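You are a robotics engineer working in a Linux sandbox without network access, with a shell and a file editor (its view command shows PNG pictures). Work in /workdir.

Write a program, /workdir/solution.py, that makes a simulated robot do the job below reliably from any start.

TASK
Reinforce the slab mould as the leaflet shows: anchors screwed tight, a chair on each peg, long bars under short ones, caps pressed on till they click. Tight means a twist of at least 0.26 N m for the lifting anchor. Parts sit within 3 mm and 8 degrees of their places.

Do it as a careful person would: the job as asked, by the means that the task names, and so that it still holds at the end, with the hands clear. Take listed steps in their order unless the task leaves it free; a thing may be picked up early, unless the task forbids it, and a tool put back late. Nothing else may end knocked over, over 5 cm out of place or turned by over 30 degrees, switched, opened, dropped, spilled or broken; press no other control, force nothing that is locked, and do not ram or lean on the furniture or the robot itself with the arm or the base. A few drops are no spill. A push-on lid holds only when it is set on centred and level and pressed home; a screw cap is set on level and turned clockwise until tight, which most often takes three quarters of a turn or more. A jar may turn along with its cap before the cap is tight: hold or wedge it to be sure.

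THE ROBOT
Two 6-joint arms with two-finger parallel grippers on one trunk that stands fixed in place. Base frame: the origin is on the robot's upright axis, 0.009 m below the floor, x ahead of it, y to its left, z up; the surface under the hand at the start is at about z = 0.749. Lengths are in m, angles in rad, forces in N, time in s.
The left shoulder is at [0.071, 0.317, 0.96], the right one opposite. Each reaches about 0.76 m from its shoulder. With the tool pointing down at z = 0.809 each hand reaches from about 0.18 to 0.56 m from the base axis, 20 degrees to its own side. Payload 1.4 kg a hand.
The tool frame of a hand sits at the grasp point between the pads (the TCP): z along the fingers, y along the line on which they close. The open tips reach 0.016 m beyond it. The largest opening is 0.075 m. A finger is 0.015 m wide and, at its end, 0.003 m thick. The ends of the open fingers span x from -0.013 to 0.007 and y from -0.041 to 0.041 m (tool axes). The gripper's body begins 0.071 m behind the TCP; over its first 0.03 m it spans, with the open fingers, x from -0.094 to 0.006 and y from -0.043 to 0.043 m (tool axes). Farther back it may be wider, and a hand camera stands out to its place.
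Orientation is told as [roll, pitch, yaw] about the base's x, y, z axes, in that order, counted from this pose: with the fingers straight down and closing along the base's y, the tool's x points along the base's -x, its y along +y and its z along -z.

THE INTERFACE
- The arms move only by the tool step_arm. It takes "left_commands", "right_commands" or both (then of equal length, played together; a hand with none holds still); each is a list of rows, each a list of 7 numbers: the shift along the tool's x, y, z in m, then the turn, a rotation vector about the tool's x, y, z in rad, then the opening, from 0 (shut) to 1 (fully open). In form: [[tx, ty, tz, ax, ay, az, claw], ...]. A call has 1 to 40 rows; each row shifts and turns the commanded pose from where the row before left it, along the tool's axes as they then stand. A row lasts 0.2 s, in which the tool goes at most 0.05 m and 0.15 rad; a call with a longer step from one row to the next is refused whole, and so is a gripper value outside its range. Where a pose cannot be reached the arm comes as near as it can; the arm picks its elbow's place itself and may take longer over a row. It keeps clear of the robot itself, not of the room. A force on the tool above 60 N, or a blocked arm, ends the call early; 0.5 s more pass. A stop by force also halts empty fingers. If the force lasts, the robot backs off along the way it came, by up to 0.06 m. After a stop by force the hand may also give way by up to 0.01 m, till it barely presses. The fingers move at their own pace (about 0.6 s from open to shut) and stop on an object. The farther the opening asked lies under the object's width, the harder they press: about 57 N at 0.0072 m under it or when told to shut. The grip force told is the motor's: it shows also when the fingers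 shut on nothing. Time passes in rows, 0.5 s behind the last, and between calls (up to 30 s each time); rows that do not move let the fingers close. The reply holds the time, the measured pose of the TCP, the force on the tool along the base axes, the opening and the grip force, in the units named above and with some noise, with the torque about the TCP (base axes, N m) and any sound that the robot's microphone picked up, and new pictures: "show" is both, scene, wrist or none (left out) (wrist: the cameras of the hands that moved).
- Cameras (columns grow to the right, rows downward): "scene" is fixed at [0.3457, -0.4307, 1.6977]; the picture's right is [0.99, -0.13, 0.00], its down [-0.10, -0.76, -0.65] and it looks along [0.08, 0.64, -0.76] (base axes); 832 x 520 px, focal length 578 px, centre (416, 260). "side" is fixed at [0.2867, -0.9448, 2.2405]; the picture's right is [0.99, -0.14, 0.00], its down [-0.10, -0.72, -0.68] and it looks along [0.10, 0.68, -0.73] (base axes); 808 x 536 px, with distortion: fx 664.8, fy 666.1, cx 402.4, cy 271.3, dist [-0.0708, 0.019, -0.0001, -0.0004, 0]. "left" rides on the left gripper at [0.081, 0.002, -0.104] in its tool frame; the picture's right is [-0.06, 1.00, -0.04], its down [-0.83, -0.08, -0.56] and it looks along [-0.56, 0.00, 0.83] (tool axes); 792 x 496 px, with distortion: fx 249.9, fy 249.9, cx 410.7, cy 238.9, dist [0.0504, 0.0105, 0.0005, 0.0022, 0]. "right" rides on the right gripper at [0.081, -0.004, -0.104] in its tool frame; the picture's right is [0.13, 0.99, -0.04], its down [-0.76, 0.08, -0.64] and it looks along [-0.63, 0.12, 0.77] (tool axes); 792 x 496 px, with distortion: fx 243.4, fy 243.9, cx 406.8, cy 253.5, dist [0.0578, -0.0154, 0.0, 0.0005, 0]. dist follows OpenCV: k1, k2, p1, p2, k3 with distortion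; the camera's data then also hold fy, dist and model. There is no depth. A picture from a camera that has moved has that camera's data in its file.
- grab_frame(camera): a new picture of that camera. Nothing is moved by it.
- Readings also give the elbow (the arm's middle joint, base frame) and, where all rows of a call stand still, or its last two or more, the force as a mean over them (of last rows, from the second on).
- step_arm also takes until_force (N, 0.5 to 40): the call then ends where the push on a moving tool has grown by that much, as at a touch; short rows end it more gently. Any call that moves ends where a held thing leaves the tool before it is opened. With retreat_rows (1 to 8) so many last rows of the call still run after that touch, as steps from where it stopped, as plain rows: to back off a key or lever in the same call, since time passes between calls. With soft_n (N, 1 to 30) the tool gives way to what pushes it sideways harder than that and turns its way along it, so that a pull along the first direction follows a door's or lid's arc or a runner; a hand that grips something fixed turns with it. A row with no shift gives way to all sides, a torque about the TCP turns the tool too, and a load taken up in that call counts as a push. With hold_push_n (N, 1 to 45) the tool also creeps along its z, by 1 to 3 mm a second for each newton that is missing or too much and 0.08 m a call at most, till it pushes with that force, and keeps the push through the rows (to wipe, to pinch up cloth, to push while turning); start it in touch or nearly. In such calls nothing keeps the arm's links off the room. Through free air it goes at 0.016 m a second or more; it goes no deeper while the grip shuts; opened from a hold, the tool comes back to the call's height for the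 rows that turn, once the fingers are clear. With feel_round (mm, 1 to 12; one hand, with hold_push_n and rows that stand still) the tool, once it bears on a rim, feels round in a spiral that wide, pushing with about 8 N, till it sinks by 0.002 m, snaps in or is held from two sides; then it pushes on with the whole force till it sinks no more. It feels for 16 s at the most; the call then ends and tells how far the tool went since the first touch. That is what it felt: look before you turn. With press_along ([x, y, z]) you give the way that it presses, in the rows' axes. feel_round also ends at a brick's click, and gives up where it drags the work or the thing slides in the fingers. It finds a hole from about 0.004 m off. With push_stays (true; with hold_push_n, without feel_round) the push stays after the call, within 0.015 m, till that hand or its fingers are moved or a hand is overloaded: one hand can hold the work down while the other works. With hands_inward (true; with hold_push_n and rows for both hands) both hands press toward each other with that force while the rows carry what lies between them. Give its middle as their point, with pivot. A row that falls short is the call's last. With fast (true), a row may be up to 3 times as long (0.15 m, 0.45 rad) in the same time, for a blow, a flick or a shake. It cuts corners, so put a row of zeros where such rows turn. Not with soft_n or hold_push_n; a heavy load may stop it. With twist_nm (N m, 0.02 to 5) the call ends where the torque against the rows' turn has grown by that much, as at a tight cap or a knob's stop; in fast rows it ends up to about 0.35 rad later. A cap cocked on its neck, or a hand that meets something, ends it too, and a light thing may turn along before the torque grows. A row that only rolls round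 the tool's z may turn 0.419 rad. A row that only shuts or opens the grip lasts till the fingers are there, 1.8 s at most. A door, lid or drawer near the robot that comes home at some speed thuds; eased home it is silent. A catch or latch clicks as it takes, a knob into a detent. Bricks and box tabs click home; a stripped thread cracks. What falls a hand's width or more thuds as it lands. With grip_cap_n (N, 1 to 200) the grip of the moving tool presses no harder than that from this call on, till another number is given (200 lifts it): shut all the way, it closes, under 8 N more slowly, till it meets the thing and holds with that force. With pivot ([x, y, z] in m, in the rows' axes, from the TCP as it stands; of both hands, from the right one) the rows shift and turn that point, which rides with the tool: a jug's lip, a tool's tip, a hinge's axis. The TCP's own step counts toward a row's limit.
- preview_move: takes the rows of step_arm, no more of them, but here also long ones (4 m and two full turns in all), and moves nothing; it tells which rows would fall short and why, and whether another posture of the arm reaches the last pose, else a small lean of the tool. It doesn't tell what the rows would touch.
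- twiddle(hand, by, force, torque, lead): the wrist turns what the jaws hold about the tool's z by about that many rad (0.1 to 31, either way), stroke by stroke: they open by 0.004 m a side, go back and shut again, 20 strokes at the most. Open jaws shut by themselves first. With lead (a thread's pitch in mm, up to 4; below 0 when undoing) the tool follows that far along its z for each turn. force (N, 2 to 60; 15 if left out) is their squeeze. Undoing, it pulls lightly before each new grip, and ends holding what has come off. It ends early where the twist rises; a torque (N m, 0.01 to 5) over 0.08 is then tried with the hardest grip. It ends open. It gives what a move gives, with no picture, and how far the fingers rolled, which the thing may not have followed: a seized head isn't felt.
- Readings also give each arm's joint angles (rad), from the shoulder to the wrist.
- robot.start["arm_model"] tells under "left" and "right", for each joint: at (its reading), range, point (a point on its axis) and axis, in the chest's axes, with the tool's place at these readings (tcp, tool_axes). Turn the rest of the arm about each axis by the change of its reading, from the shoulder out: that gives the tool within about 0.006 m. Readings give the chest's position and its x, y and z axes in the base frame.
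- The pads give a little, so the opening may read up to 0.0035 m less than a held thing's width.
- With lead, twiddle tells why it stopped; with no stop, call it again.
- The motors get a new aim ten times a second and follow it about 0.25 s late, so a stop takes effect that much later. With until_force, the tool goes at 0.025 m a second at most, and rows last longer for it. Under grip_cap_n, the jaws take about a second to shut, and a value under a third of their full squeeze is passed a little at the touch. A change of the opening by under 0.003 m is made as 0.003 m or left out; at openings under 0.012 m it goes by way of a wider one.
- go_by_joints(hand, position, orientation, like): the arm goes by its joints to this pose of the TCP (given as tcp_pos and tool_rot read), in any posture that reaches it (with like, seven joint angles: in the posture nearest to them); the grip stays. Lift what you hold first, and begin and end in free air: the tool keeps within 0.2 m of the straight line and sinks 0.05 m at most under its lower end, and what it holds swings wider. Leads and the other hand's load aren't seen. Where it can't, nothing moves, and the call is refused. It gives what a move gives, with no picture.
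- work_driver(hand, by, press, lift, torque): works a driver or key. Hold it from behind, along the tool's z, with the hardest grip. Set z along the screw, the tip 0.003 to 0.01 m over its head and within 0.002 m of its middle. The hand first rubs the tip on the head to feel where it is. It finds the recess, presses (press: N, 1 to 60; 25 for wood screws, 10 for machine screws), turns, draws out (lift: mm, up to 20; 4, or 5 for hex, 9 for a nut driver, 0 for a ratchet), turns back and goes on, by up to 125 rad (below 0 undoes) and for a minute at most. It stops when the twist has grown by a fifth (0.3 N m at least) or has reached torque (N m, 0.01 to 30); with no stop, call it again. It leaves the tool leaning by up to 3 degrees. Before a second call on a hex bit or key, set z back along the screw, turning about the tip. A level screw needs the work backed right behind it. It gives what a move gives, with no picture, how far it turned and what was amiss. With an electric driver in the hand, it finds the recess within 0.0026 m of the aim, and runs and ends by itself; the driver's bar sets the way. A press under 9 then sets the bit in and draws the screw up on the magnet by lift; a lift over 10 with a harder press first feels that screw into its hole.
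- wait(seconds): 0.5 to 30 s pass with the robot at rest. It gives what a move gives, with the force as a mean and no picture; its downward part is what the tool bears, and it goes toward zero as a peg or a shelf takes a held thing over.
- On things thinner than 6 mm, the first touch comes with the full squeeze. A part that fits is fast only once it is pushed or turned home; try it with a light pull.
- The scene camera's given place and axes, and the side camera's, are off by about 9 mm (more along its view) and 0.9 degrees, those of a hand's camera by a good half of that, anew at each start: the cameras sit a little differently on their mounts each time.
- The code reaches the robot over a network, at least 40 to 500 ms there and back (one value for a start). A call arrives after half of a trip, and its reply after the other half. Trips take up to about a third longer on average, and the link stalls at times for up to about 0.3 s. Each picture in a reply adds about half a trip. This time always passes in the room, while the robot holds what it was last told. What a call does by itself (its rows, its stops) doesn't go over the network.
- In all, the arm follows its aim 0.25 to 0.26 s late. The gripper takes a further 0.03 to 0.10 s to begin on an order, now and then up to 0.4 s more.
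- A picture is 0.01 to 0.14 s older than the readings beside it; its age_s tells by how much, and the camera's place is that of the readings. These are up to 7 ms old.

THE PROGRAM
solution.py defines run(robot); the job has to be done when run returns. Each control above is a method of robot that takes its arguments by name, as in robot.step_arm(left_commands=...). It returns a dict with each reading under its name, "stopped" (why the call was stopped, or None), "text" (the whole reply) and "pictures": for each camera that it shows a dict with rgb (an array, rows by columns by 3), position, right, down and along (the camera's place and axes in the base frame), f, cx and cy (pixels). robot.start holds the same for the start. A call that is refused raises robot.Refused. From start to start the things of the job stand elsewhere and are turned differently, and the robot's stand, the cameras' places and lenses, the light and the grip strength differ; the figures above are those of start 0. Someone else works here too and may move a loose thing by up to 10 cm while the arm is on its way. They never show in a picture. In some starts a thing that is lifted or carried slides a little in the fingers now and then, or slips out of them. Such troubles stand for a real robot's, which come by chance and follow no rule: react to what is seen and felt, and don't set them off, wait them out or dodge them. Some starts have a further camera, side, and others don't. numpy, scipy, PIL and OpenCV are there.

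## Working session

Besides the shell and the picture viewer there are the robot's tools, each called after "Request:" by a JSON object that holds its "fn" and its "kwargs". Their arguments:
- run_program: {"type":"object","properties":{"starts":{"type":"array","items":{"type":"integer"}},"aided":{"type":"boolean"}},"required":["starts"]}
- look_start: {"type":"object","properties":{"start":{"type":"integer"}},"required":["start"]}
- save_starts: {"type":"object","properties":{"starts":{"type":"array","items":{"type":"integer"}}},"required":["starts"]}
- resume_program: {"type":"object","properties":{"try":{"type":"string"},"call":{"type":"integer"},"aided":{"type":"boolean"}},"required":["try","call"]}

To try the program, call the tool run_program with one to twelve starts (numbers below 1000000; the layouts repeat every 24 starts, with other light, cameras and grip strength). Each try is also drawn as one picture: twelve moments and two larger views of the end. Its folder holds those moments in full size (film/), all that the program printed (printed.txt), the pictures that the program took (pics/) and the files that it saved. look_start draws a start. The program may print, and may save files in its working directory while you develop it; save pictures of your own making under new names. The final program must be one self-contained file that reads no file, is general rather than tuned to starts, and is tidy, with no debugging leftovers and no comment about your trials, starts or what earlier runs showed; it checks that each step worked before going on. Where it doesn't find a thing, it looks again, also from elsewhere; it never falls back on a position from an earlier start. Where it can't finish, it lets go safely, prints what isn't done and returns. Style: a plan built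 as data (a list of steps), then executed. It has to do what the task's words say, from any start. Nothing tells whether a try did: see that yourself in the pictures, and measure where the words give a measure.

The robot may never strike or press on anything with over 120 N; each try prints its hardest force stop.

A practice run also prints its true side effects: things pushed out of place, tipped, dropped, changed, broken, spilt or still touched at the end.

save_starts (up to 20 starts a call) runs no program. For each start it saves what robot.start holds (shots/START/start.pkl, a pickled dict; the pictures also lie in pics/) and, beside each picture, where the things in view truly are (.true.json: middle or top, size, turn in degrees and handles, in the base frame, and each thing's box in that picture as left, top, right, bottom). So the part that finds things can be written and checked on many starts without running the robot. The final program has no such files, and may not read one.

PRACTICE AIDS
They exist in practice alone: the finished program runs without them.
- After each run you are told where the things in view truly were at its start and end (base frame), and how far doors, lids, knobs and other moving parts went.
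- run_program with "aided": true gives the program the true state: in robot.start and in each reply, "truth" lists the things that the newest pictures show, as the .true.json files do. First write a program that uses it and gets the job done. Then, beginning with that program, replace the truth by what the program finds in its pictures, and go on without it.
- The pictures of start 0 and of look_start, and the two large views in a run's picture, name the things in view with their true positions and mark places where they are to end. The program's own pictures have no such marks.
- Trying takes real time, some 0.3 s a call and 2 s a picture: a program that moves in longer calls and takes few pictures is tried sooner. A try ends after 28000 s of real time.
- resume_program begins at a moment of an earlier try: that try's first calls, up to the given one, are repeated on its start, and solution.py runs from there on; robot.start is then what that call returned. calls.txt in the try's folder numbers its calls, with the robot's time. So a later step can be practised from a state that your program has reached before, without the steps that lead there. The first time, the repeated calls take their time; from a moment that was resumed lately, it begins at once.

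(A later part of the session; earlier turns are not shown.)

Request:
{"fn": "run_program", "kwargs": {"starts": [312,313,314,315,316,317,318,319,320,321,322,323]}}

```text
start 312: the program ran to its end; ended at 1822 s after 903 calls; force stops 0; side effects: none; picture: runs/036_start312/film.png
truly, at the start (base frame, m): bar chair middle [0.649, 0.188, 0.774], turned -175.0 degrees; bar chair middle [0.657, 0.005, 0.774], turned -113.0 degrees; bar chair middle [0.645, 0.468, 0.774], turned 43.0 degrees; bar chair middle [0.766, 0.164, 0.774], turned -152.0 degrees; bar chair middle [0.386, 0.129, 0.774], turned 141.0 degrees; bar chair middle [0.361, 0.053, 0.774], turned -99.0 degrees; short ribbed bar middle [0.307, 0.817, 0.771], turned -76.0 degrees; short ribbed bar middle [0.319, 0.773, 0.771], turned -76.0 degrees; short ribbed bar middle [0.33, 0.716, 0.771], turned -76.0 degrees; long ribbed bar middle [0.339, 0.692, 0.771], turned -76.0 degrees; long ribbed bar middle [0.35, 0.648, 0.771], turned -76.0 degrees; chair cap middle [0.382, -0.013, 0.757], turned 131.0 degrees; chair cap middle [0.583, -0.024, 0.757], turned 158.0 degrees; chair cap middle [0.627, 0.293, 0.757], turned 77.0 degrees; chair cap middle [0.532, 0.212, 0.757], turned -65.0 degrees; chair cap middle [0.278, 0.187, 0.757], turned -119.0 degrees
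truly, at the end (base frame, m): bar chair middle [0.443, 0.543, 0.796], turned -166.0 degrees; bar chair middle [0.348, 0.397, 0.796], turned -76.0 degrees; bar chair middle [0.377, 0.282, 0.796], turned 14.0 degrees; bar chair middle [0.318, 0.511, 0.796], turned -77.0 degrees; bar chair middle [0.502, 0.314, 0.796], turned -75.0 degrees; bar chair middle [0.473, 0.428, 0.796], turned 15.0 degrees; short ribbed bar middle [0.412, 0.412, 0.808], turned -76.0 degrees; short ribbed bar middle [0.442, 0.298, 0.808], turned -76.0 degrees; short ribbed bar middle [0.382, 0.527, 0.808], turned -76.0 degrees; long ribbed bar middle [0.349, 0.393, 0.798], turned -166.0 degrees; long ribbed bar middle [0.473, 0.428, 0.798], turned 14.0 degrees; chair cap middle [0.502, 0.314, 0.823], turned 31.0 degrees; chair cap middle [0.318, 0.511, 0.823], turned 168.0 degrees; chair cap middle [0.377, 0.282, 0.823], turned -85.0 degrees; chair cap middle [0.348, 0.397, 0.823], turned 65.0 degrees; chair cap middle [0.443, 0.543, 0.823], turned 150.0 degrees

start 313: the program ran to its end; ended at 2476 s after 964 calls; force stops 0; side effects: none; picture: runs/036_start313/film.png
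truly, at the start (base frame, m): bar chair middle [0.542, 0.02, 0.768], turned -26.0 degrees; bar chair middle [0.469, -0.066, 0.768], turned 179.0 degrees; bar chair middle [0.358, -0.089, 0.768], turned -173.0 degrees; bar chair middle [0.499, -0.175, 0.768], turned -68.0 degrees; bar chair middle [0.311, -0.154, 0.768], turned -140.0 degrees; bar chair middle [0.599, 0.174, 0.768], turned 137.0 degrees; short ribbed bar middle [0.438, 0.663, 0.765], turned -96.0 degrees; short ribbed bar middle [0.433, 0.622, 0.765], turned -96.0 degrees; short ribbed bar middle [0.428, 0.579, 0.765], turned -96.0 degrees; long ribbed bar middle [0.424, 0.54, 0.765], turned -96.0 degrees; long ribbed bar middle [0.419, 0.498, 0.765], turned -96.0 degrees; chair cap middle [0.424, 0.031, 0.752], turned -174.0 degrees; chair cap middle [0.64, -0.018, 0.752], turned 58.0 degrees; chair cap middle [0.409, -0.249, 0.752], turned 166.0 degrees; chair cap middle [0.185, 0.175, 0.752], turned 12.0 degrees; chair cap middle [0.206, -0.081, 0.752], turned 152.0 degrees
truly, at the end (base frame, m): bar chair middle [0.33, 0.259, 0.789], turned -97.0 degrees; bar chair middle [0.342, 0.373, 0.789], turned -97.0 degrees; bar chair middle [0.454, 0.245, 0.789], turned -97.0 degrees; bar chair middle [0.316, 0.145, 0.789], turned -96.0 degrees; bar chair middle [0.44, 0.131, 0.789], turned -8.0 degrees; bar chair middle [0.466, 0.359, 0.789], turned 84.0 degrees; short ribbed bar middle [0.39, 0.252, 0.801], turned -97.0 degrees; short ribbed bar middle [0.378, 0.138, 0.801], turned -97.0 degrees; short ribbed bar middle [0.404, 0.365, 0.801], turned -97.0 degrees; long ribbed bar middle [0.453, 0.246, 0.791], turned -6.0 degrees; long ribbed bar middle [0.329, 0.257, 0.791], turned 173.0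 degrees; chair cap middle [0.454, 0.245, 0.815], turned -64.0 degrees; chair cap middle [0.316, 0.145, 0.815], turned 148.0 degrees; chair cap middle [0.44, 0.131, 0.815], turned -136.0 degrees; chair cap middle [0.342, 0.373, 0.815], turned -79.0 degrees; chair cap middle [0.466, 0.359, 0.815], turned 58.0 degrees

start 314: the program ran to its end; ended at 2418 s after 1034 calls; force stops 0; side effects: none; picture: runs/036_start314/film.png
truly, at the start (base frame, m): bar chair middle [0.633, 0.108, 0.772], turned 163.0 degrees; bar chair middle [0.318, -0.2, 0.772], turned -141.0 degrees; bar chair middle [0.513, -0.246, 0.772], turned 169.0 degrees; bar chair middle [0.699, -0.168, 0.772], turned 131.0 degrees; bar chair middle [0.448, -0.379, 0.772], turned -96.0 degrees; bar chair middle [0.429, -0.26, 0.772], turned -116.0 degrees; short ribbed bar middle [0.415, 0.489, 0.754], turned -93.0 degrees; short ribbed bar middle [0.424, 0.416, 0.769], turned -85.0 degrees; short ribbed bar middle [0.428, 0.379, 0.769], turned -85.0 degrees; long ribbed bar middle [0.424, 0.34, 0.769], turned -84.0 degrees; long ribbed bar middle [0.405, 0.25, 0.754], turned -84.0 degrees; chair cap middle [0.676, -0.286, 0.757], turned 71.0 degrees; chair cap middle [0.341, -0.305, 0.757], turned -48.0 degrees; chair cap middle [0.743, -0.36, 0.757], turned -123.0 degrees; chair cap middle [0.672, -0.113, 0.757], turned -155.0 degrees; chair cap middle [0.425, -0.202, 0.757], turned 16.0 degrees
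truly, at the end (base frame, m): bar chair middle [0.392, 0.147, 0.791], turned -174.0 degrees; bar chair middle [0.516, 0.054, 0.791], turned -85.0 degrees; bar chair middle [0.412, -0.06, 0.791], turned -84.0 degrees; bar chair middle [0.506, 0.158, 0.791], turned -175.0 degrees; bar chair middle [0.525, -0.049, 0.791], turned 5.0 degrees; bar chair middle [0.402, 0.044, 0.791], turned -84.0 degrees; short ribbed bar middle [0.45, 0.152, 0.802], turned -85.0 degrees; short ribbed bar middle [0.469, -0.054, 0.802], turned -84.0 degrees; short ribbed bar middle [0.461, 0.05, 0.802], turned -85.0 degrees; long ribbed bar middle [0.516, 0.054, 0.793], turned -175.0 degrees; long ribbed bar middle [0.402, 0.043, 0.793], turned -174.0 degrees; chair cap middle [0.506, 0.158, 0.815], turned 139.0 degrees; chair cap middle [0.525, -0.049, 0.815], turned -29.0 degrees; chair cap middle [0.412, -0.06, 0.815], turned -70.0 degrees; chair cap middle [0.392, 0.147, 0.815], turned -153.0 degrees; chair cap middle [0.516, 0.054, 0.815], turned 17.0 degrees

start 315: the program ran to its end; ended at 1959 s after 827 calls; force stops 0; side effects: none; picture: runs/036_start315/film.png
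truly, at the start (base frame, m): bar chair middle [0.559, -0.112, 0.756], turned 174.0 degrees; bar chair middle [0.328, -0.168, 0.756], turned 172.0 degrees; bar chair middle [0.61, -0.311, 0.756], turned 93.0 degrees; bar chair middle [0.501, -0.271, 0.756], turned -20.0 degrees; bar chair middle [0.612, -0.2, 0.756], turned 104.0 degrees; bar chair middle [0.205, 0.02, 0.756], turned 132.0 degrees; short ribbed bar middle [0.494, 0.509, 0.754], turned -103.0 degrees; short ribbed bar middle [0.485, 0.468, 0.754], turned -103.0 degrees; short ribbed bar middle [0.475, 0.426, 0.754], turned -103.0 degrees; long ribbed bar middle [0.467, 0.387, 0.753], turned -103.0 degrees; long ribbed bar middle [0.458, 0.346, 0.753], turned -103.0 degrees; chair cap middle [0.36, -0.231, 0.74], turned 82.0 degrees; chair cap middle [0.407, -0.179, 0.74], turned -43.0 degrees; chair cap middle [0.326, -0.278, 0.74], turned 89.0 degrees; chair cap middle [0.226, -0.097, 0.74], turned 119.0 degrees; chair cap middle [0.471, -0.179, 0.74], turned -116.0 degrees
truly, at the end (base frame, m): bar chair middle [0.317, 0.006, 0.778], turned -103.0 degrees; bar chair middle [0.464, 0.092, 0.778], turned -102.0 degrees; bar chair middle [0.489, 0.203, 0.778], turned 78.0 degrees; bar chair middle [0.439, -0.021, 0.778], turned 168.0 degrees; bar chair middle [0.343, 0.118, 0.778], turned -101.0 degrees; bar chair middle [0.368, 0.231, 0.778], turned -12.0 degrees; short ribbed bar middle [0.38, -0.007, 0.79], turned -103.0 degrees; short ribbed bar middle [0.405, 0.105, 0.79], turned -103.0 degrees; short ribbed bar middle [0.429, 0.217, 0.79], turned -103.0 degrees; long ribbed bar middle [0.465, 0.093, 0.78], turned -13.0 degrees; long ribbed bar middle [0.343, 0.121, 0.78], turned -12.0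 degrees; chair cap middle [0.439, -0.021, 0.804], turned -180.0 degrees; chair cap middle [0.489, 0.203, 0.804], turned -39.0 degrees; chair cap middle [0.317, 0.006, 0.804], turned 22.0 degrees; chair cap middle [0.368, 0.231, 0.804], turned 84.0 degrees; chair cap middle [0.343, 0.118, 0.804], turned -127.0 degrees

start 316: the program ran to its end; ended at 1887 s after 756 calls; force stops 0; side effects: none; picture: runs/036_start316/film.png
truly, at the start (base frame, m): bar chair middle [0.492, -0.497, 0.774], turned 143.0 degrees; bar chair middle [0.272, -0.548, 0.774], turned 67.0 degrees; bar chair middle [0.594, -0.643, 0.774], turned -136.0 degrees; bar chair middle [0.256, -0.297, 0.774], turned -152.0 degrees; bar chair middle [0.317, -0.36, 0.774], turned 107.0 degrees; bar chair middle [0.3, -0.422, 0.774], turned 55.0 degrees; short ribbed bar middle [0.756, 0.191, 0.771], turned -123.0 degrees; short ribbed bar middle [0.733, 0.155, 0.771], turned -123.0 degrees; short ribbed bar middle [0.71, 0.119, 0.771], turned -123.0 degrees; long ribbed bar middle [0.687, 0.083, 0.771], turned -123.0 degrees; long ribbed bar middle [0.664, 0.047, 0.771], turned -123.0 degrees; chair cap middle [0.426, -0.391, 0.757], turned 3.0 degrees; chair cap middle [0.451, -0.576, 0.757], turned -74.0 degrees; chair cap middle [0.609, -0.504, 0.757], turned -14.0 degrees; chair cap middle [0.352, -0.532, 0.757], turned 108.0 degrees; chair cap middle [0.525, -0.443, 0.757], turned 148.0 degrees
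truly, at the end (base frame, m): bar chair middle [0.478, -0.126, 0.796], turned 147.0 degrees; bar chair middle [0.649, -0.096, 0.796], turned 147.0 degrees; bar chair middle [0.541, -0.028, 0.796], turned -122.0 degrees; bar chair middle [0.415, -0.225, 0.796], turned -32.0 degrees; bar chair middle [0.523, -0.293, 0.796], turned -123.0 degrees; bar chair middle [0.586, -0.194, 0.796], turned 149.0 degrees; short ribbed bar middle [0.529, -0.158, 0.808], turned 58.0 degrees; short ribbed bar middle [0.473, -0.261, 0.808], turned -122.0 degrees; short ribbed bar middle [0.395, -0.244, 0.842], turned 17.0 degrees; long ribbed bar middle [0.481, -0.124, 0.797], turned -32.0 degrees; long ribbed bar middle [0.586, -0.195, 0.797], turned 148.0 degrees; chair cap middle [0.426, -0.391, 0.757], turned 3.0 degrees; chair cap middle [0.451, -0.576, 0.757], turned -74.0 degrees; chair cap middle [0.609, -0.504, 0.757], turned -14.0 degrees; chair cap middle [0.352, -0.532, 0.757], turned 108.0 degrees; chair cap middle [0.525, -0.443, 0.757], turned 148.0 degrees
Stopped: the right hand can't reach its pose. Not done: short bar at 0, 110 mm; cap at 60, 0 mm; cap at 60, -110 mm; cap at 60, 110 mm; cap at -60, 0 mm; cap at -60, -110 mm; cap at -60, 110 mm.

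start 317: the program ran to its end; ended at 3188 s after 1130 calls; force stops 0; side effects: none; picture: runs/036_start317/film.png
truly, at the start (base frame, m): bar chair middle [0.581, 0.042, 0.762], turned 20.0 degrees; bar chair middle [0.628, -0.013, 0.762], turned 41.0 degrees; bar chair middle [0.45, -0.507, 0.762], turned 90.0 degrees; bar chair middle [0.249, -0.306, 0.762], turned 108.0 degrees; bar chair middle [0.606, -0.281, 0.762], turned 0.0 degrees; bar chair middle [0.274, -0.382, 0.762], turned 56.0 degrees; short ribbed bar middle [0.368, 0.406, 0.759], turned -85.0 degrees; short ribbed bar middle [0.371, 0.364, 0.759], turned -85.0 degrees; short ribbed bar middle [0.375, 0.323, 0.759], turned -85.0 degrees; long ribbed bar middle [0.378, 0.282, 0.759], turned -85.0 degrees; long ribbed bar middle [0.381, 0.24, 0.759], turned -85.0 degrees; chair cap middle [0.662, -0.41, 0.746], turned -95.0 degrees; chair cap middle [0.414, -0.231, 0.746], turned 122.0 degrees; chair cap middle [0.394, -0.37, 0.746], turned -102.0 degrees; chair cap middle [0.619, -0.161, 0.746], turned 163.0 degrees; chair cap middle [0.438, -0.333, 0.746], turned 77.0 degrees
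truly, at the end (base frame, m): bar chair middle [0.348, -0.125, 0.784], turned -85.0 degrees; bar chair middle [0.33, 0.102, 0.784], turned -85.0 degrees; bar chair middle [0.472, -0.116, 0.784], turned -175.0 degrees; bar chair middle [0.339, -0.011, 0.784], turned 95.0 degrees; bar chair middle [0.454, 0.112, 0.784], turned 5.0 degrees; bar chair middle [0.463, -0.002, 0.784], turned -85.0 degrees; short ribbed bar middle [0.404, -0.006, 0.795], turned -86.0 degrees; short ribbed bar middle [0.413, -0.121, 0.795], turned -85.0 degrees; short ribbed bar middle [0.395, 0.107, 0.795], turned -85.0 degrees; long ribbed bar middle [0.339, -0.013, 0.785], turned -176.0 degrees; long ribbed bar middle [0.464, -0.003, 0.785], turned -175.0 degrees; chair cap middle [0.348, -0.125, 0.81], turned 40.0 degrees; chair cap middle [0.339, -0.011, 0.81], turned -172.0 degrees; chair cap middle [0.463, -0.002, 0.81], turned 158.0 degrees; chair cap middle [0.33, 0.102, 0.81], turned -150.0 degrees; chair cap middle [0.472, -0.116, 0.81], turned 178.0 degrees

start 318: the program ran to its end; ended at 1914 s after 879 calls; force stops 0; side effects: none; picture: runs/036_start318/film.png
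truly, at the start (base frame, m): bar chair middle [0.359, -0.312, 0.757], turned 60.0 degrees; bar chair middle [0.615, -0.14, 0.757], turned 66.0 degrees; bar chair middle [0.425, -0.363, 0.757], turned 71.0 degrees; bar chair middle [0.692, -0.142, 0.757], turned -22.0 degrees; bar chair middle [0.38, -0.205, 0.757], turned 130.0 degrees; bar chair middle [0.542, -0.258, 0.757], turned 10.0 degrees; short ribbed bar middle [0.484, 0.566, 0.754], turned -95.0 degrees; short ribbed bar middle [0.481, 0.528, 0.754], turned -95.0 degrees; short ribbed bar middle [0.478, 0.489, 0.754], turned -95.0 degrees; long ribbed bar middle [0.474, 0.45, 0.754], turned -95.0 degrees; long ribbed bar middle [0.471, 0.41, 0.754], turned -95.0 degrees; chair cap middle [0.495, -0.09, 0.742], turned 93.0 degrees; chair cap middle [0.311, -0.034, 0.742], turned 176.0 degrees; chair cap middle [0.434, -0.115, 0.742], turned 11.0 degrees; chair cap middle [0.364, -0.077, 0.742], turned -125.0 degrees; chair cap middle [0.272, 0.272, 0.742], turned 133.0 degrees
truly, at the end (base frame, m): bar chair middle [0.498, 0.048, 0.777], turned 175.0 degrees; bar chair middle [0.382, 0.057, 0.777], turned 175.0 degrees; bar chair middle [0.516, 0.26, 0.777], turned 83.0 degrees; bar chair middle [0.4, 0.271, 0.777], turned -5.0 degrees; bar chair middle [0.507, 0.154, 0.777], turned -95.0 degrees; bar chair middle [0.392, 0.164, 0.777], turned 85.0 degrees; short ribbed bar middle [0.45, 0.159, 0.788], turned -95.0 degrees; short ribbed bar middle [0.441, 0.053, 0.788], turned -95.0 degrees; short ribbed bar middle [0.459, 0.265, 0.788], turned -95.0 degrees; long ribbed bar middle [0.507, 0.155, 0.778], turned -5.0 degrees; long ribbed bar middle [0.392, 0.165, 0.778], turned -5.0 degrees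; chair cap middle [0.4, 0.271, 0.801], turned 171.0 degrees; chair cap middle [0.498, 0.048, 0.801], turned -2.0 degrees; chair cap middle [0.392, 0.164, 0.801], turned 33.0 degrees; chair cap middle [0.507, 0.154, 0.801], turned -135.0 degrees; chair cap middle [0.516, 0.26, 0.801], turned -79.0 degrees

start 319: the program ran to its end; ended at 1817 s after 912 calls; force stops 0; side effects: none; picture: runs/036_start319/film.png
truly, at the start (base frame, m): bar chair middle [0.632, 0.206, 0.767], turned 58.0 degrees; bar chair middle [0.631, -0.019, 0.767], turned -98.0 degrees; bar chair middle [0.274, 0.339, 0.767], turned 23.0 degrees; bar chair middle [0.443, -0.128, 0.767], turned -8.0 degrees; bar chair middle [0.628, 0.121, 0.767], turned 113.0 degrees; bar chair middle [0.263, 0.061, 0.767], turned -8.0 degrees; short ribbed bar middle [0.384, 0.78, 0.765], turned -84.0 degrees; short ribbed bar middle [0.388, 0.741, 0.765], turned -84.0 degrees; short ribbed bar middle [0.393, 0.7, 0.765], turned -84.0 degrees; long ribbed bar middle [0.397, 0.662, 0.765], turned -84.0 degrees; long ribbed bar middle [0.402, 0.623, 0.765], turned -84.0 degrees; chair cap middle [0.562, 0.179, 0.752], turned -97.0 degrees; chair cap middle [0.45, 0.058, 0.752], turned 165.0 degrees; chair cap middle [0.326, 0.009, 0.752], turned 112.0 degrees; chair cap middle [0.383, 0.124, 0.752], turned 28.0 degrees; chair cap middle [0.287, 0.148, 0.752], turned -179.0 degrees
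truly, at the end (base frame, m): bar chair middle [0.37, 0.366, 0.788], turned -174.0 degrees; bar chair middle [0.382, 0.258, 0.788], turned -84.0 degrees; bar chair middle [0.358, 0.474, 0.788], turned -84.0 degrees; bar chair middle [0.5, 0.271, 0.788], turned 6.0 degrees; bar chair middle [0.476, 0.487, 0.788], turned -174.0 degrees; bar chair middle [0.488, 0.379, 0.788], turned 6.0 degrees; short ribbed bar middle [0.432, 0.373, 0.799], turned -84.0 degrees; short ribbed bar middle [0.443, 0.264, 0.799], turned -84.0 degrees; short ribbed bar middle [0.418, 0.481, 0.799], turned -84.0 degrees; long ribbed bar middle [0.37, 0.365, 0.789], turned 6.0 degrees; long ribbed bar middle [0.489, 0.379, 0.789], turned -174.0 degrees; chair cap middle [0.358, 0.474, 0.813], turned -6.0 degrees; chair cap middle [0.476, 0.487, 0.813], turned 52.0 degrees; chair cap middle [0.37, 0.366, 0.813], turned -172.0 degrees; chair cap middle [0.5, 0.271, 0.813], turned 39.0 degrees; chair cap middle [0.488, 0.379, 0.813], turned -123.0 degrees

start 320: the program ran to its end; ended at 1138 s after 479 calls; force stops 0; side effects: none; picture: runs/036_start320/film.png
truly, at the start (base frame, m): bar chair middle [0.292, -0.242, 0.765], turned 39.0 degrees; bar chair middle [0.734, -0.204, 0.765], turned 112.0 degrees; bar chair middle [0.615, -0.355, 0.765], turned 47.0 degrees; bar chair middle [0.473, -0.284, 0.765], turned 167.0 degrees; bar chair middle [0.392, -0.407, 0.765], turned 61.0 degrees; bar chair middle [0.369, -0.324, 0.765], turned -167.0 degrees; short ribbed bar middle [0.457, 0.409, 0.762], turned -92.0 degrees; short ribbed bar middle [0.456, 0.37, 0.762], turned -92.0 degrees; short ribbed bar middle [0.455, 0.33, 0.762], turned -92.0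 degrees; long ribbed bar middle [0.454, 0.288, 0.762], turned -92.0 degrees; long ribbed bar middle [0.452, 0.248, 0.762], turned -92.0 degrees; chair cap middle [0.49, -0.415, 0.749], turned 79.0 degrees; chair cap middle [0.641, -0.193, 0.749], turned -136.0 degrees; chair cap middle [0.709, -0.442, 0.749], turned 80.0 degrees; chair cap middle [0.391, -0.232, 0.749], turned 148.0 degrees; chair cap middle [0.478, -0.476, 0.749], turned 98.0 degrees
truly, at the end (base frame, m): bar chair middle [0.384, 0.001, 0.786], turned 88.0 degrees; bar chair middle [0.387, 0.112, 0.786], turned 88.0 degrees; bar chair middle [0.381, -0.109, 0.786], turned -177.0 degrees; bar chair middle [0.505, -0.003, 0.786], turned 178.0 degrees; bar chair middle [0.502, -0.114, 0.786], turned -92.0 degrees; bar chair middle [0.508, 0.108, 0.786], turned -92.0 degrees; short ribbed bar middle [0.457, 0.409, 0.762], turned -92.0 degrees; short ribbed bar middle [0.456, 0.37, 0.762], turned -92.0 degrees; short ribbed bar middle [0.455, 0.33, 0.762], turned -92.0 degrees; long ribbed bar middle [0.454, 0.288, 0.762], turned -92.0 degrees; long ribbed bar middle [0.389, 0.113, 0.829], turned -49.0 degrees; chair cap middle [0.49, -0.415, 0.749], turned 79.0 degrees; chair cap middle [0.641, -0.193, 0.749], turned -136.0 degrees; chair cap middle [0.709, -0.442, 0.749], turned 80.0 degrees; chair cap middle [0.391, -0.232, 0.749], turned 148.0 degrees; chair cap middle [0.478, -0.476, 0.749], turned 98.0 degrees
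Stopped: the left hand can't reach its pose. Not done: long bar at 60, 0 mm; long bar at -60, 0 mm; short bar at 0, -110 mm; short bar at 0, 0 mm; short bar at 0, 110 mm; cap at 60, 0 mm; cap at 60, -110 mm; cap at 60, 110 mm; cap at -60, 0 mm; cap at -60, -110 mm; cap at -60, 110 mm.

start 321: the program ran to its end; ended at 1640 s after 816 calls; force stops 0; side effects: none; picture: runs/036_start321/film.png
truly, at the start (base frame, m): bar chair middle [0.563, -0.29, 0.769], turned 69.0 degrees; bar chair middle [0.564, -0.373, 0.769], turned 158.0 degrees; bar chair middle [0.337, -0.567, 0.769], turned -120.0 degrees; bar chair middle [0.271, -0.472, 0.769], turned -10.0 degrees; bar chair middle [0.534, -0.503, 0.769], turned -47.0 degrees; bar chair middle [0.44, -0.579, 0.769], turned -115.0 degrees; short ribbed bar middle [0.405, 0.151, 0.766], turned -92.0 degrees; short ribbed bar middle [0.403, 0.112, 0.766], turned -92.0 degrees; short ribbed bar middle [0.402, 0.071, 0.766], turned -92.0 degrees; long ribbed bar middle [0.4, 0.03, 0.766], turned -92.0 degrees; long ribbed bar middle [0.399, -0.011, 0.766], turned -92.0 degrees; chair cap middle [0.311, -0.619, 0.753], turned 157.0 degrees; chair cap middle [0.655, -0.571, 0.753], turned -173.0 degrees; chair cap middle [0.56, -0.585, 0.753], turned -10.0 degrees; chair cap middle [0.498, -0.637, 0.753], turned 114.0 degrees; chair cap middle [0.227, -0.609, 0.753], turned -136.0 degrees
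truly, at the end (base frame, m): bar chair middle [0.324, -0.371, 0.79], turned 88.0 degrees; bar chair middle [0.328, -0.258, 0.79], turned 88.0 degrees; bar chair middle [0.452, -0.263, 0.79], turned -92.0 degrees; bar chair middle [0.332, -0.145, 0.79], turned 86.0 degrees; bar chair middle [0.456, -0.149, 0.79], turned -2.0 degrees; bar chair middle [0.448, -0.375, 0.79], turned -1.0 degrees; short ribbed bar middle [0.39, -0.261, 0.801], turned -92.0 degrees; short ribbed bar middle [0.386, -0.374, 0.801], turned -92.0 degrees; short ribbed bar middle [0.395, -0.147, 0.801], turned -92.0 degrees; long ribbed bar middle [0.452, -0.262, 0.791], turned -2.0 degrees; long ribbed bar middle [0.328, -0.259, 0.791], turned 178.0 degrees; chair cap middle [0.452, -0.263, 0.816], turned -81.0 degrees; chair cap middle [0.324, -0.371, 0.816], turned 176.0 degrees; chair cap middle [0.328, -0.258, 0.816], turned -12.0 degrees; chair cap middle [0.456, -0.149, 0.816], turned 176.0 degrees; chair cap middle [0.332, -0.145, 0.816], turned -75.0 degrees

start 322: the program ran to its end; ended at 2190 s after 941 calls; force stops 0; side effects: none; picture: runs/036_start322/film.png
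truly, at the start (base frame, m): bar chair middle [0.587, -0.092, 0.761], turned -123.0 degrees; bar chair middle [0.691, -0.235, 0.761], turned -152.0 degrees; bar chair middle [0.534, -0.18, 0.761], turned 110.0 degrees; bar chair middle [0.51, -0.402, 0.761], turned -21.0 degrees; bar chair middle [0.268, -0.155, 0.761], turned 79.0 degrees; bar chair middle [0.64, -0.372, 0.761], turned -77.0 degrees; short ribbed bar middle [0.402, 0.482, 0.758], turned -90.0 degrees; short ribbed bar middle [0.402, 0.443, 0.758], turned -90.0 degrees; short ribbed bar middle [0.402, 0.404, 0.758], turned -90.0 degrees; long ribbed bar middle [0.402, 0.364, 0.758], turned -90.0 degrees; long ribbed bar middle [0.402, 0.325, 0.758], turned -90.0 degrees; chair cap middle [0.211, -0.036, 0.746], turned -106.0 degrees; chair cap middle [0.565, -0.012, 0.746], turned -86.0 degrees; chair cap middle [0.21, -0.143, 0.746], turned 177.0 degrees; chair cap middle [0.404, -0.193, 0.746], turned -13.0 degrees; chair cap middle [0.34, -0.181, 0.746], turned -121.0 degrees
truly, at the end (base frame, m): bar chair middle [0.345, -0.035, 0.781], turned 0.0 degrees; bar chair middle [0.343, 0.181, 0.781], turned 180.0 degrees; bar chair middle [0.345, 0.073, 0.781], turned 90.0 degrees; bar chair middle [0.462, -0.034, 0.781], turned 92.0 degrees; bar chair middle [0.462, 0.073, 0.781], turned 90.0 degrees; bar chair middle [0.462, 0.181, 0.781], turned 0.0 degrees; short ribbed bar middle [0.407, -0.034, 0.792], turned -90.0 degrees; short ribbed bar middle [0.403, 0.074, 0.792], turned -90.0 degrees; short ribbed bar middle [0.403, 0.18, 0.792], turned -90.0 degrees; long ribbed bar middle [0.345, 0.069, 0.783], turned -180.0 degrees; long ribbed bar middle [0.462, 0.072, 0.783], turned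 -180.0 degrees; chair cap middle [0.345, -0.035, 0.806], turned -120.0 degrees; chair cap middle [0.343, 0.181, 0.806], turned -111.0 degrees; chair cap middle [0.345, 0.073, 0.806], turned -152.0 degrees; chair cap middle [0.462, -0.034, 0.806], turned -138.0 degrees; chair cap middle [0.462, 0.073, 0.806], turned -27.0 degrees

start 323: the program ran to its end; ended at 62 s after 14 calls; force stops 0; side effects: none; picture: runs/036_start323/film.png
truly, at the start (base frame, m): bar chair middle [0.549, -0.068, 0.769], turned -14.0 degrees; bar chair middle [0.406, -0.127, 0.769], turned -136.0 degrees; bar chair middle [0.416, -0.214, 0.769], turned 180.0 degrees; bar chair middle [0.255, -0.025, 0.769], turned 110.0 degrees; bar chair middle [0.613, 0.138, 0.769], turned -142.0 degrees; bar chair middle [0.313, -0.199, 0.769], turned -160.0 degrees; short ribbed bar middle [0.524, 0.587, 0.752], turned 94.0 degrees; short ribbed bar middle [0.459, 0.522, 0.767], turned -93.0 degrees; short ribbed bar middle [0.457, 0.482, 0.767], turned -93.0 degrees; long ribbed bar middle [0.459, 0.429, 0.767], turned -92.0 degrees; long ribbed bar middle [0.391, 0.352, 0.752], turned -92.0 degrees; chair cap middle [0.276, -0.11, 0.755], turned -163.0 degrees; chair cap middle [0.536, -0.29, 0.755], turned 1.0 degrees; chair cap middle [0.353, -0.078, 0.755], turned 15.0 degrees; chair cap middle [0.33, -0.342, 0.755], turned 167.0 degrees; chair cap middle [0.253, 0.054, 0.755], turned -92.0 degrees
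truly, at the end (base frame, m): bar chair middle [0.549, -0.068, 0.769], turned -14.0 degrees; bar chair middle [0.406, -0.127, 0.769], turned -136.0 degrees; bar chair middle [0.416, -0.214, 0.769], turned 180.0 degrees; bar chair middle [0.255, -0.025, 0.769], turned 110.0 degrees; bar chair middle [0.613, 0.138, 0.769], turned -142.0 degrees; bar chair middle [0.313, -0.199, 0.769], turned -160.0 degrees; short ribbed bar middle [0.524, 0.587, 0.752], turned 94.0 degrees; short ribbed bar middle [0.459, 0.522, 0.767], turned -93.0 degrees; short ribbed bar middle [0.457, 0.482, 0.767], turned -93.0 degrees; long ribbed bar middle [0.459, 0.429, 0.767], turned -92.0 degrees; long ribbed bar middle [0.391, 0.352, 0.752], turned -92.0 degrees; chair cap middle [0.276, -0.11, 0.755], turned -163.0 degrees; chair cap middle [0.536, -0.29, 0.755], turned 1.0 degrees; chair cap middle [0.353, -0.078, 0.755], turned 15.0 degrees; chair cap middle [0.33, -0.342, 0.755], turned 167.0 degrees; chair cap middle [0.253, 0.054, 0.755], turned -92.0 degrees
Nothing is done: the mould was not found.
```

```bash
cd /workdir; ls; ls runs | tail -15; wc -l src/*; cat build.sh n.sh
```

```text
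__pycache__
build.sh
cal
dev
last.sh
n.sh
old
pics
runs
shots
solution.py
src
start0
v
035_start270
035_start280
035_start281
036_start312
036_start313
036_start314
036_start315
036_start316
036_start317
036_start318
036_start319
036_start320
036_start321
036_start322
036_start323
   118 src/s1_geometry.py
   203 src/s2_arms.py
   147 src/s3_view.py
   206 src/s4_calibration.py
   197 src/s5_things.py
   236 src/s6_finding.py
   147 src/s7_moving.py
   302 src/s8a_planning.py
   345 src/s8b_hands.py
   255 src/s9_job.py
    55 src/z_debug.py
  2211 total
#!/bin/bash
# build.sh [final] | [resume RUN CALL [UNTIL]] | [until N] | [extra files]
cd /workdir; cat src/s[0-9]*.py > dev/sol.py
if [ "$1" = final ]; then grep -v "# DEBUG" dev/sol.py > solution.py
else cat dev/sol.py src/z_debug.py > solution.py
  if [ "$1" = resume ]; then printf "_G.update(resume='/workdir/runs/%s/state_%04d.pkl', until=%s)\n" $2 $3 ${4:-99} >> solution.py
  elif [ "$1" = until ]; then echo "_G['until']=$2" >> solution.py
  elif [ -n "$1" ]; then cat $@ >> solution.py; fi
fi
printf "\ndef note(*a): pass\ndef show(*a): pass\n" >> dev/sol.py; python3 -m py_compile solution.py
#!/bin/bash
# n.sh [run|-] [grep-v pattern]
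d=${1:--}; [ "$d" = - ] && d=$(ls -d /workdir/runs/* | tail -1) || d=$(ls -d /workdir/runs/$1* | tail -1)
grep -vE "${2:-zzzz}" $d/notes.txt | cut -c1-${3:-200}
```

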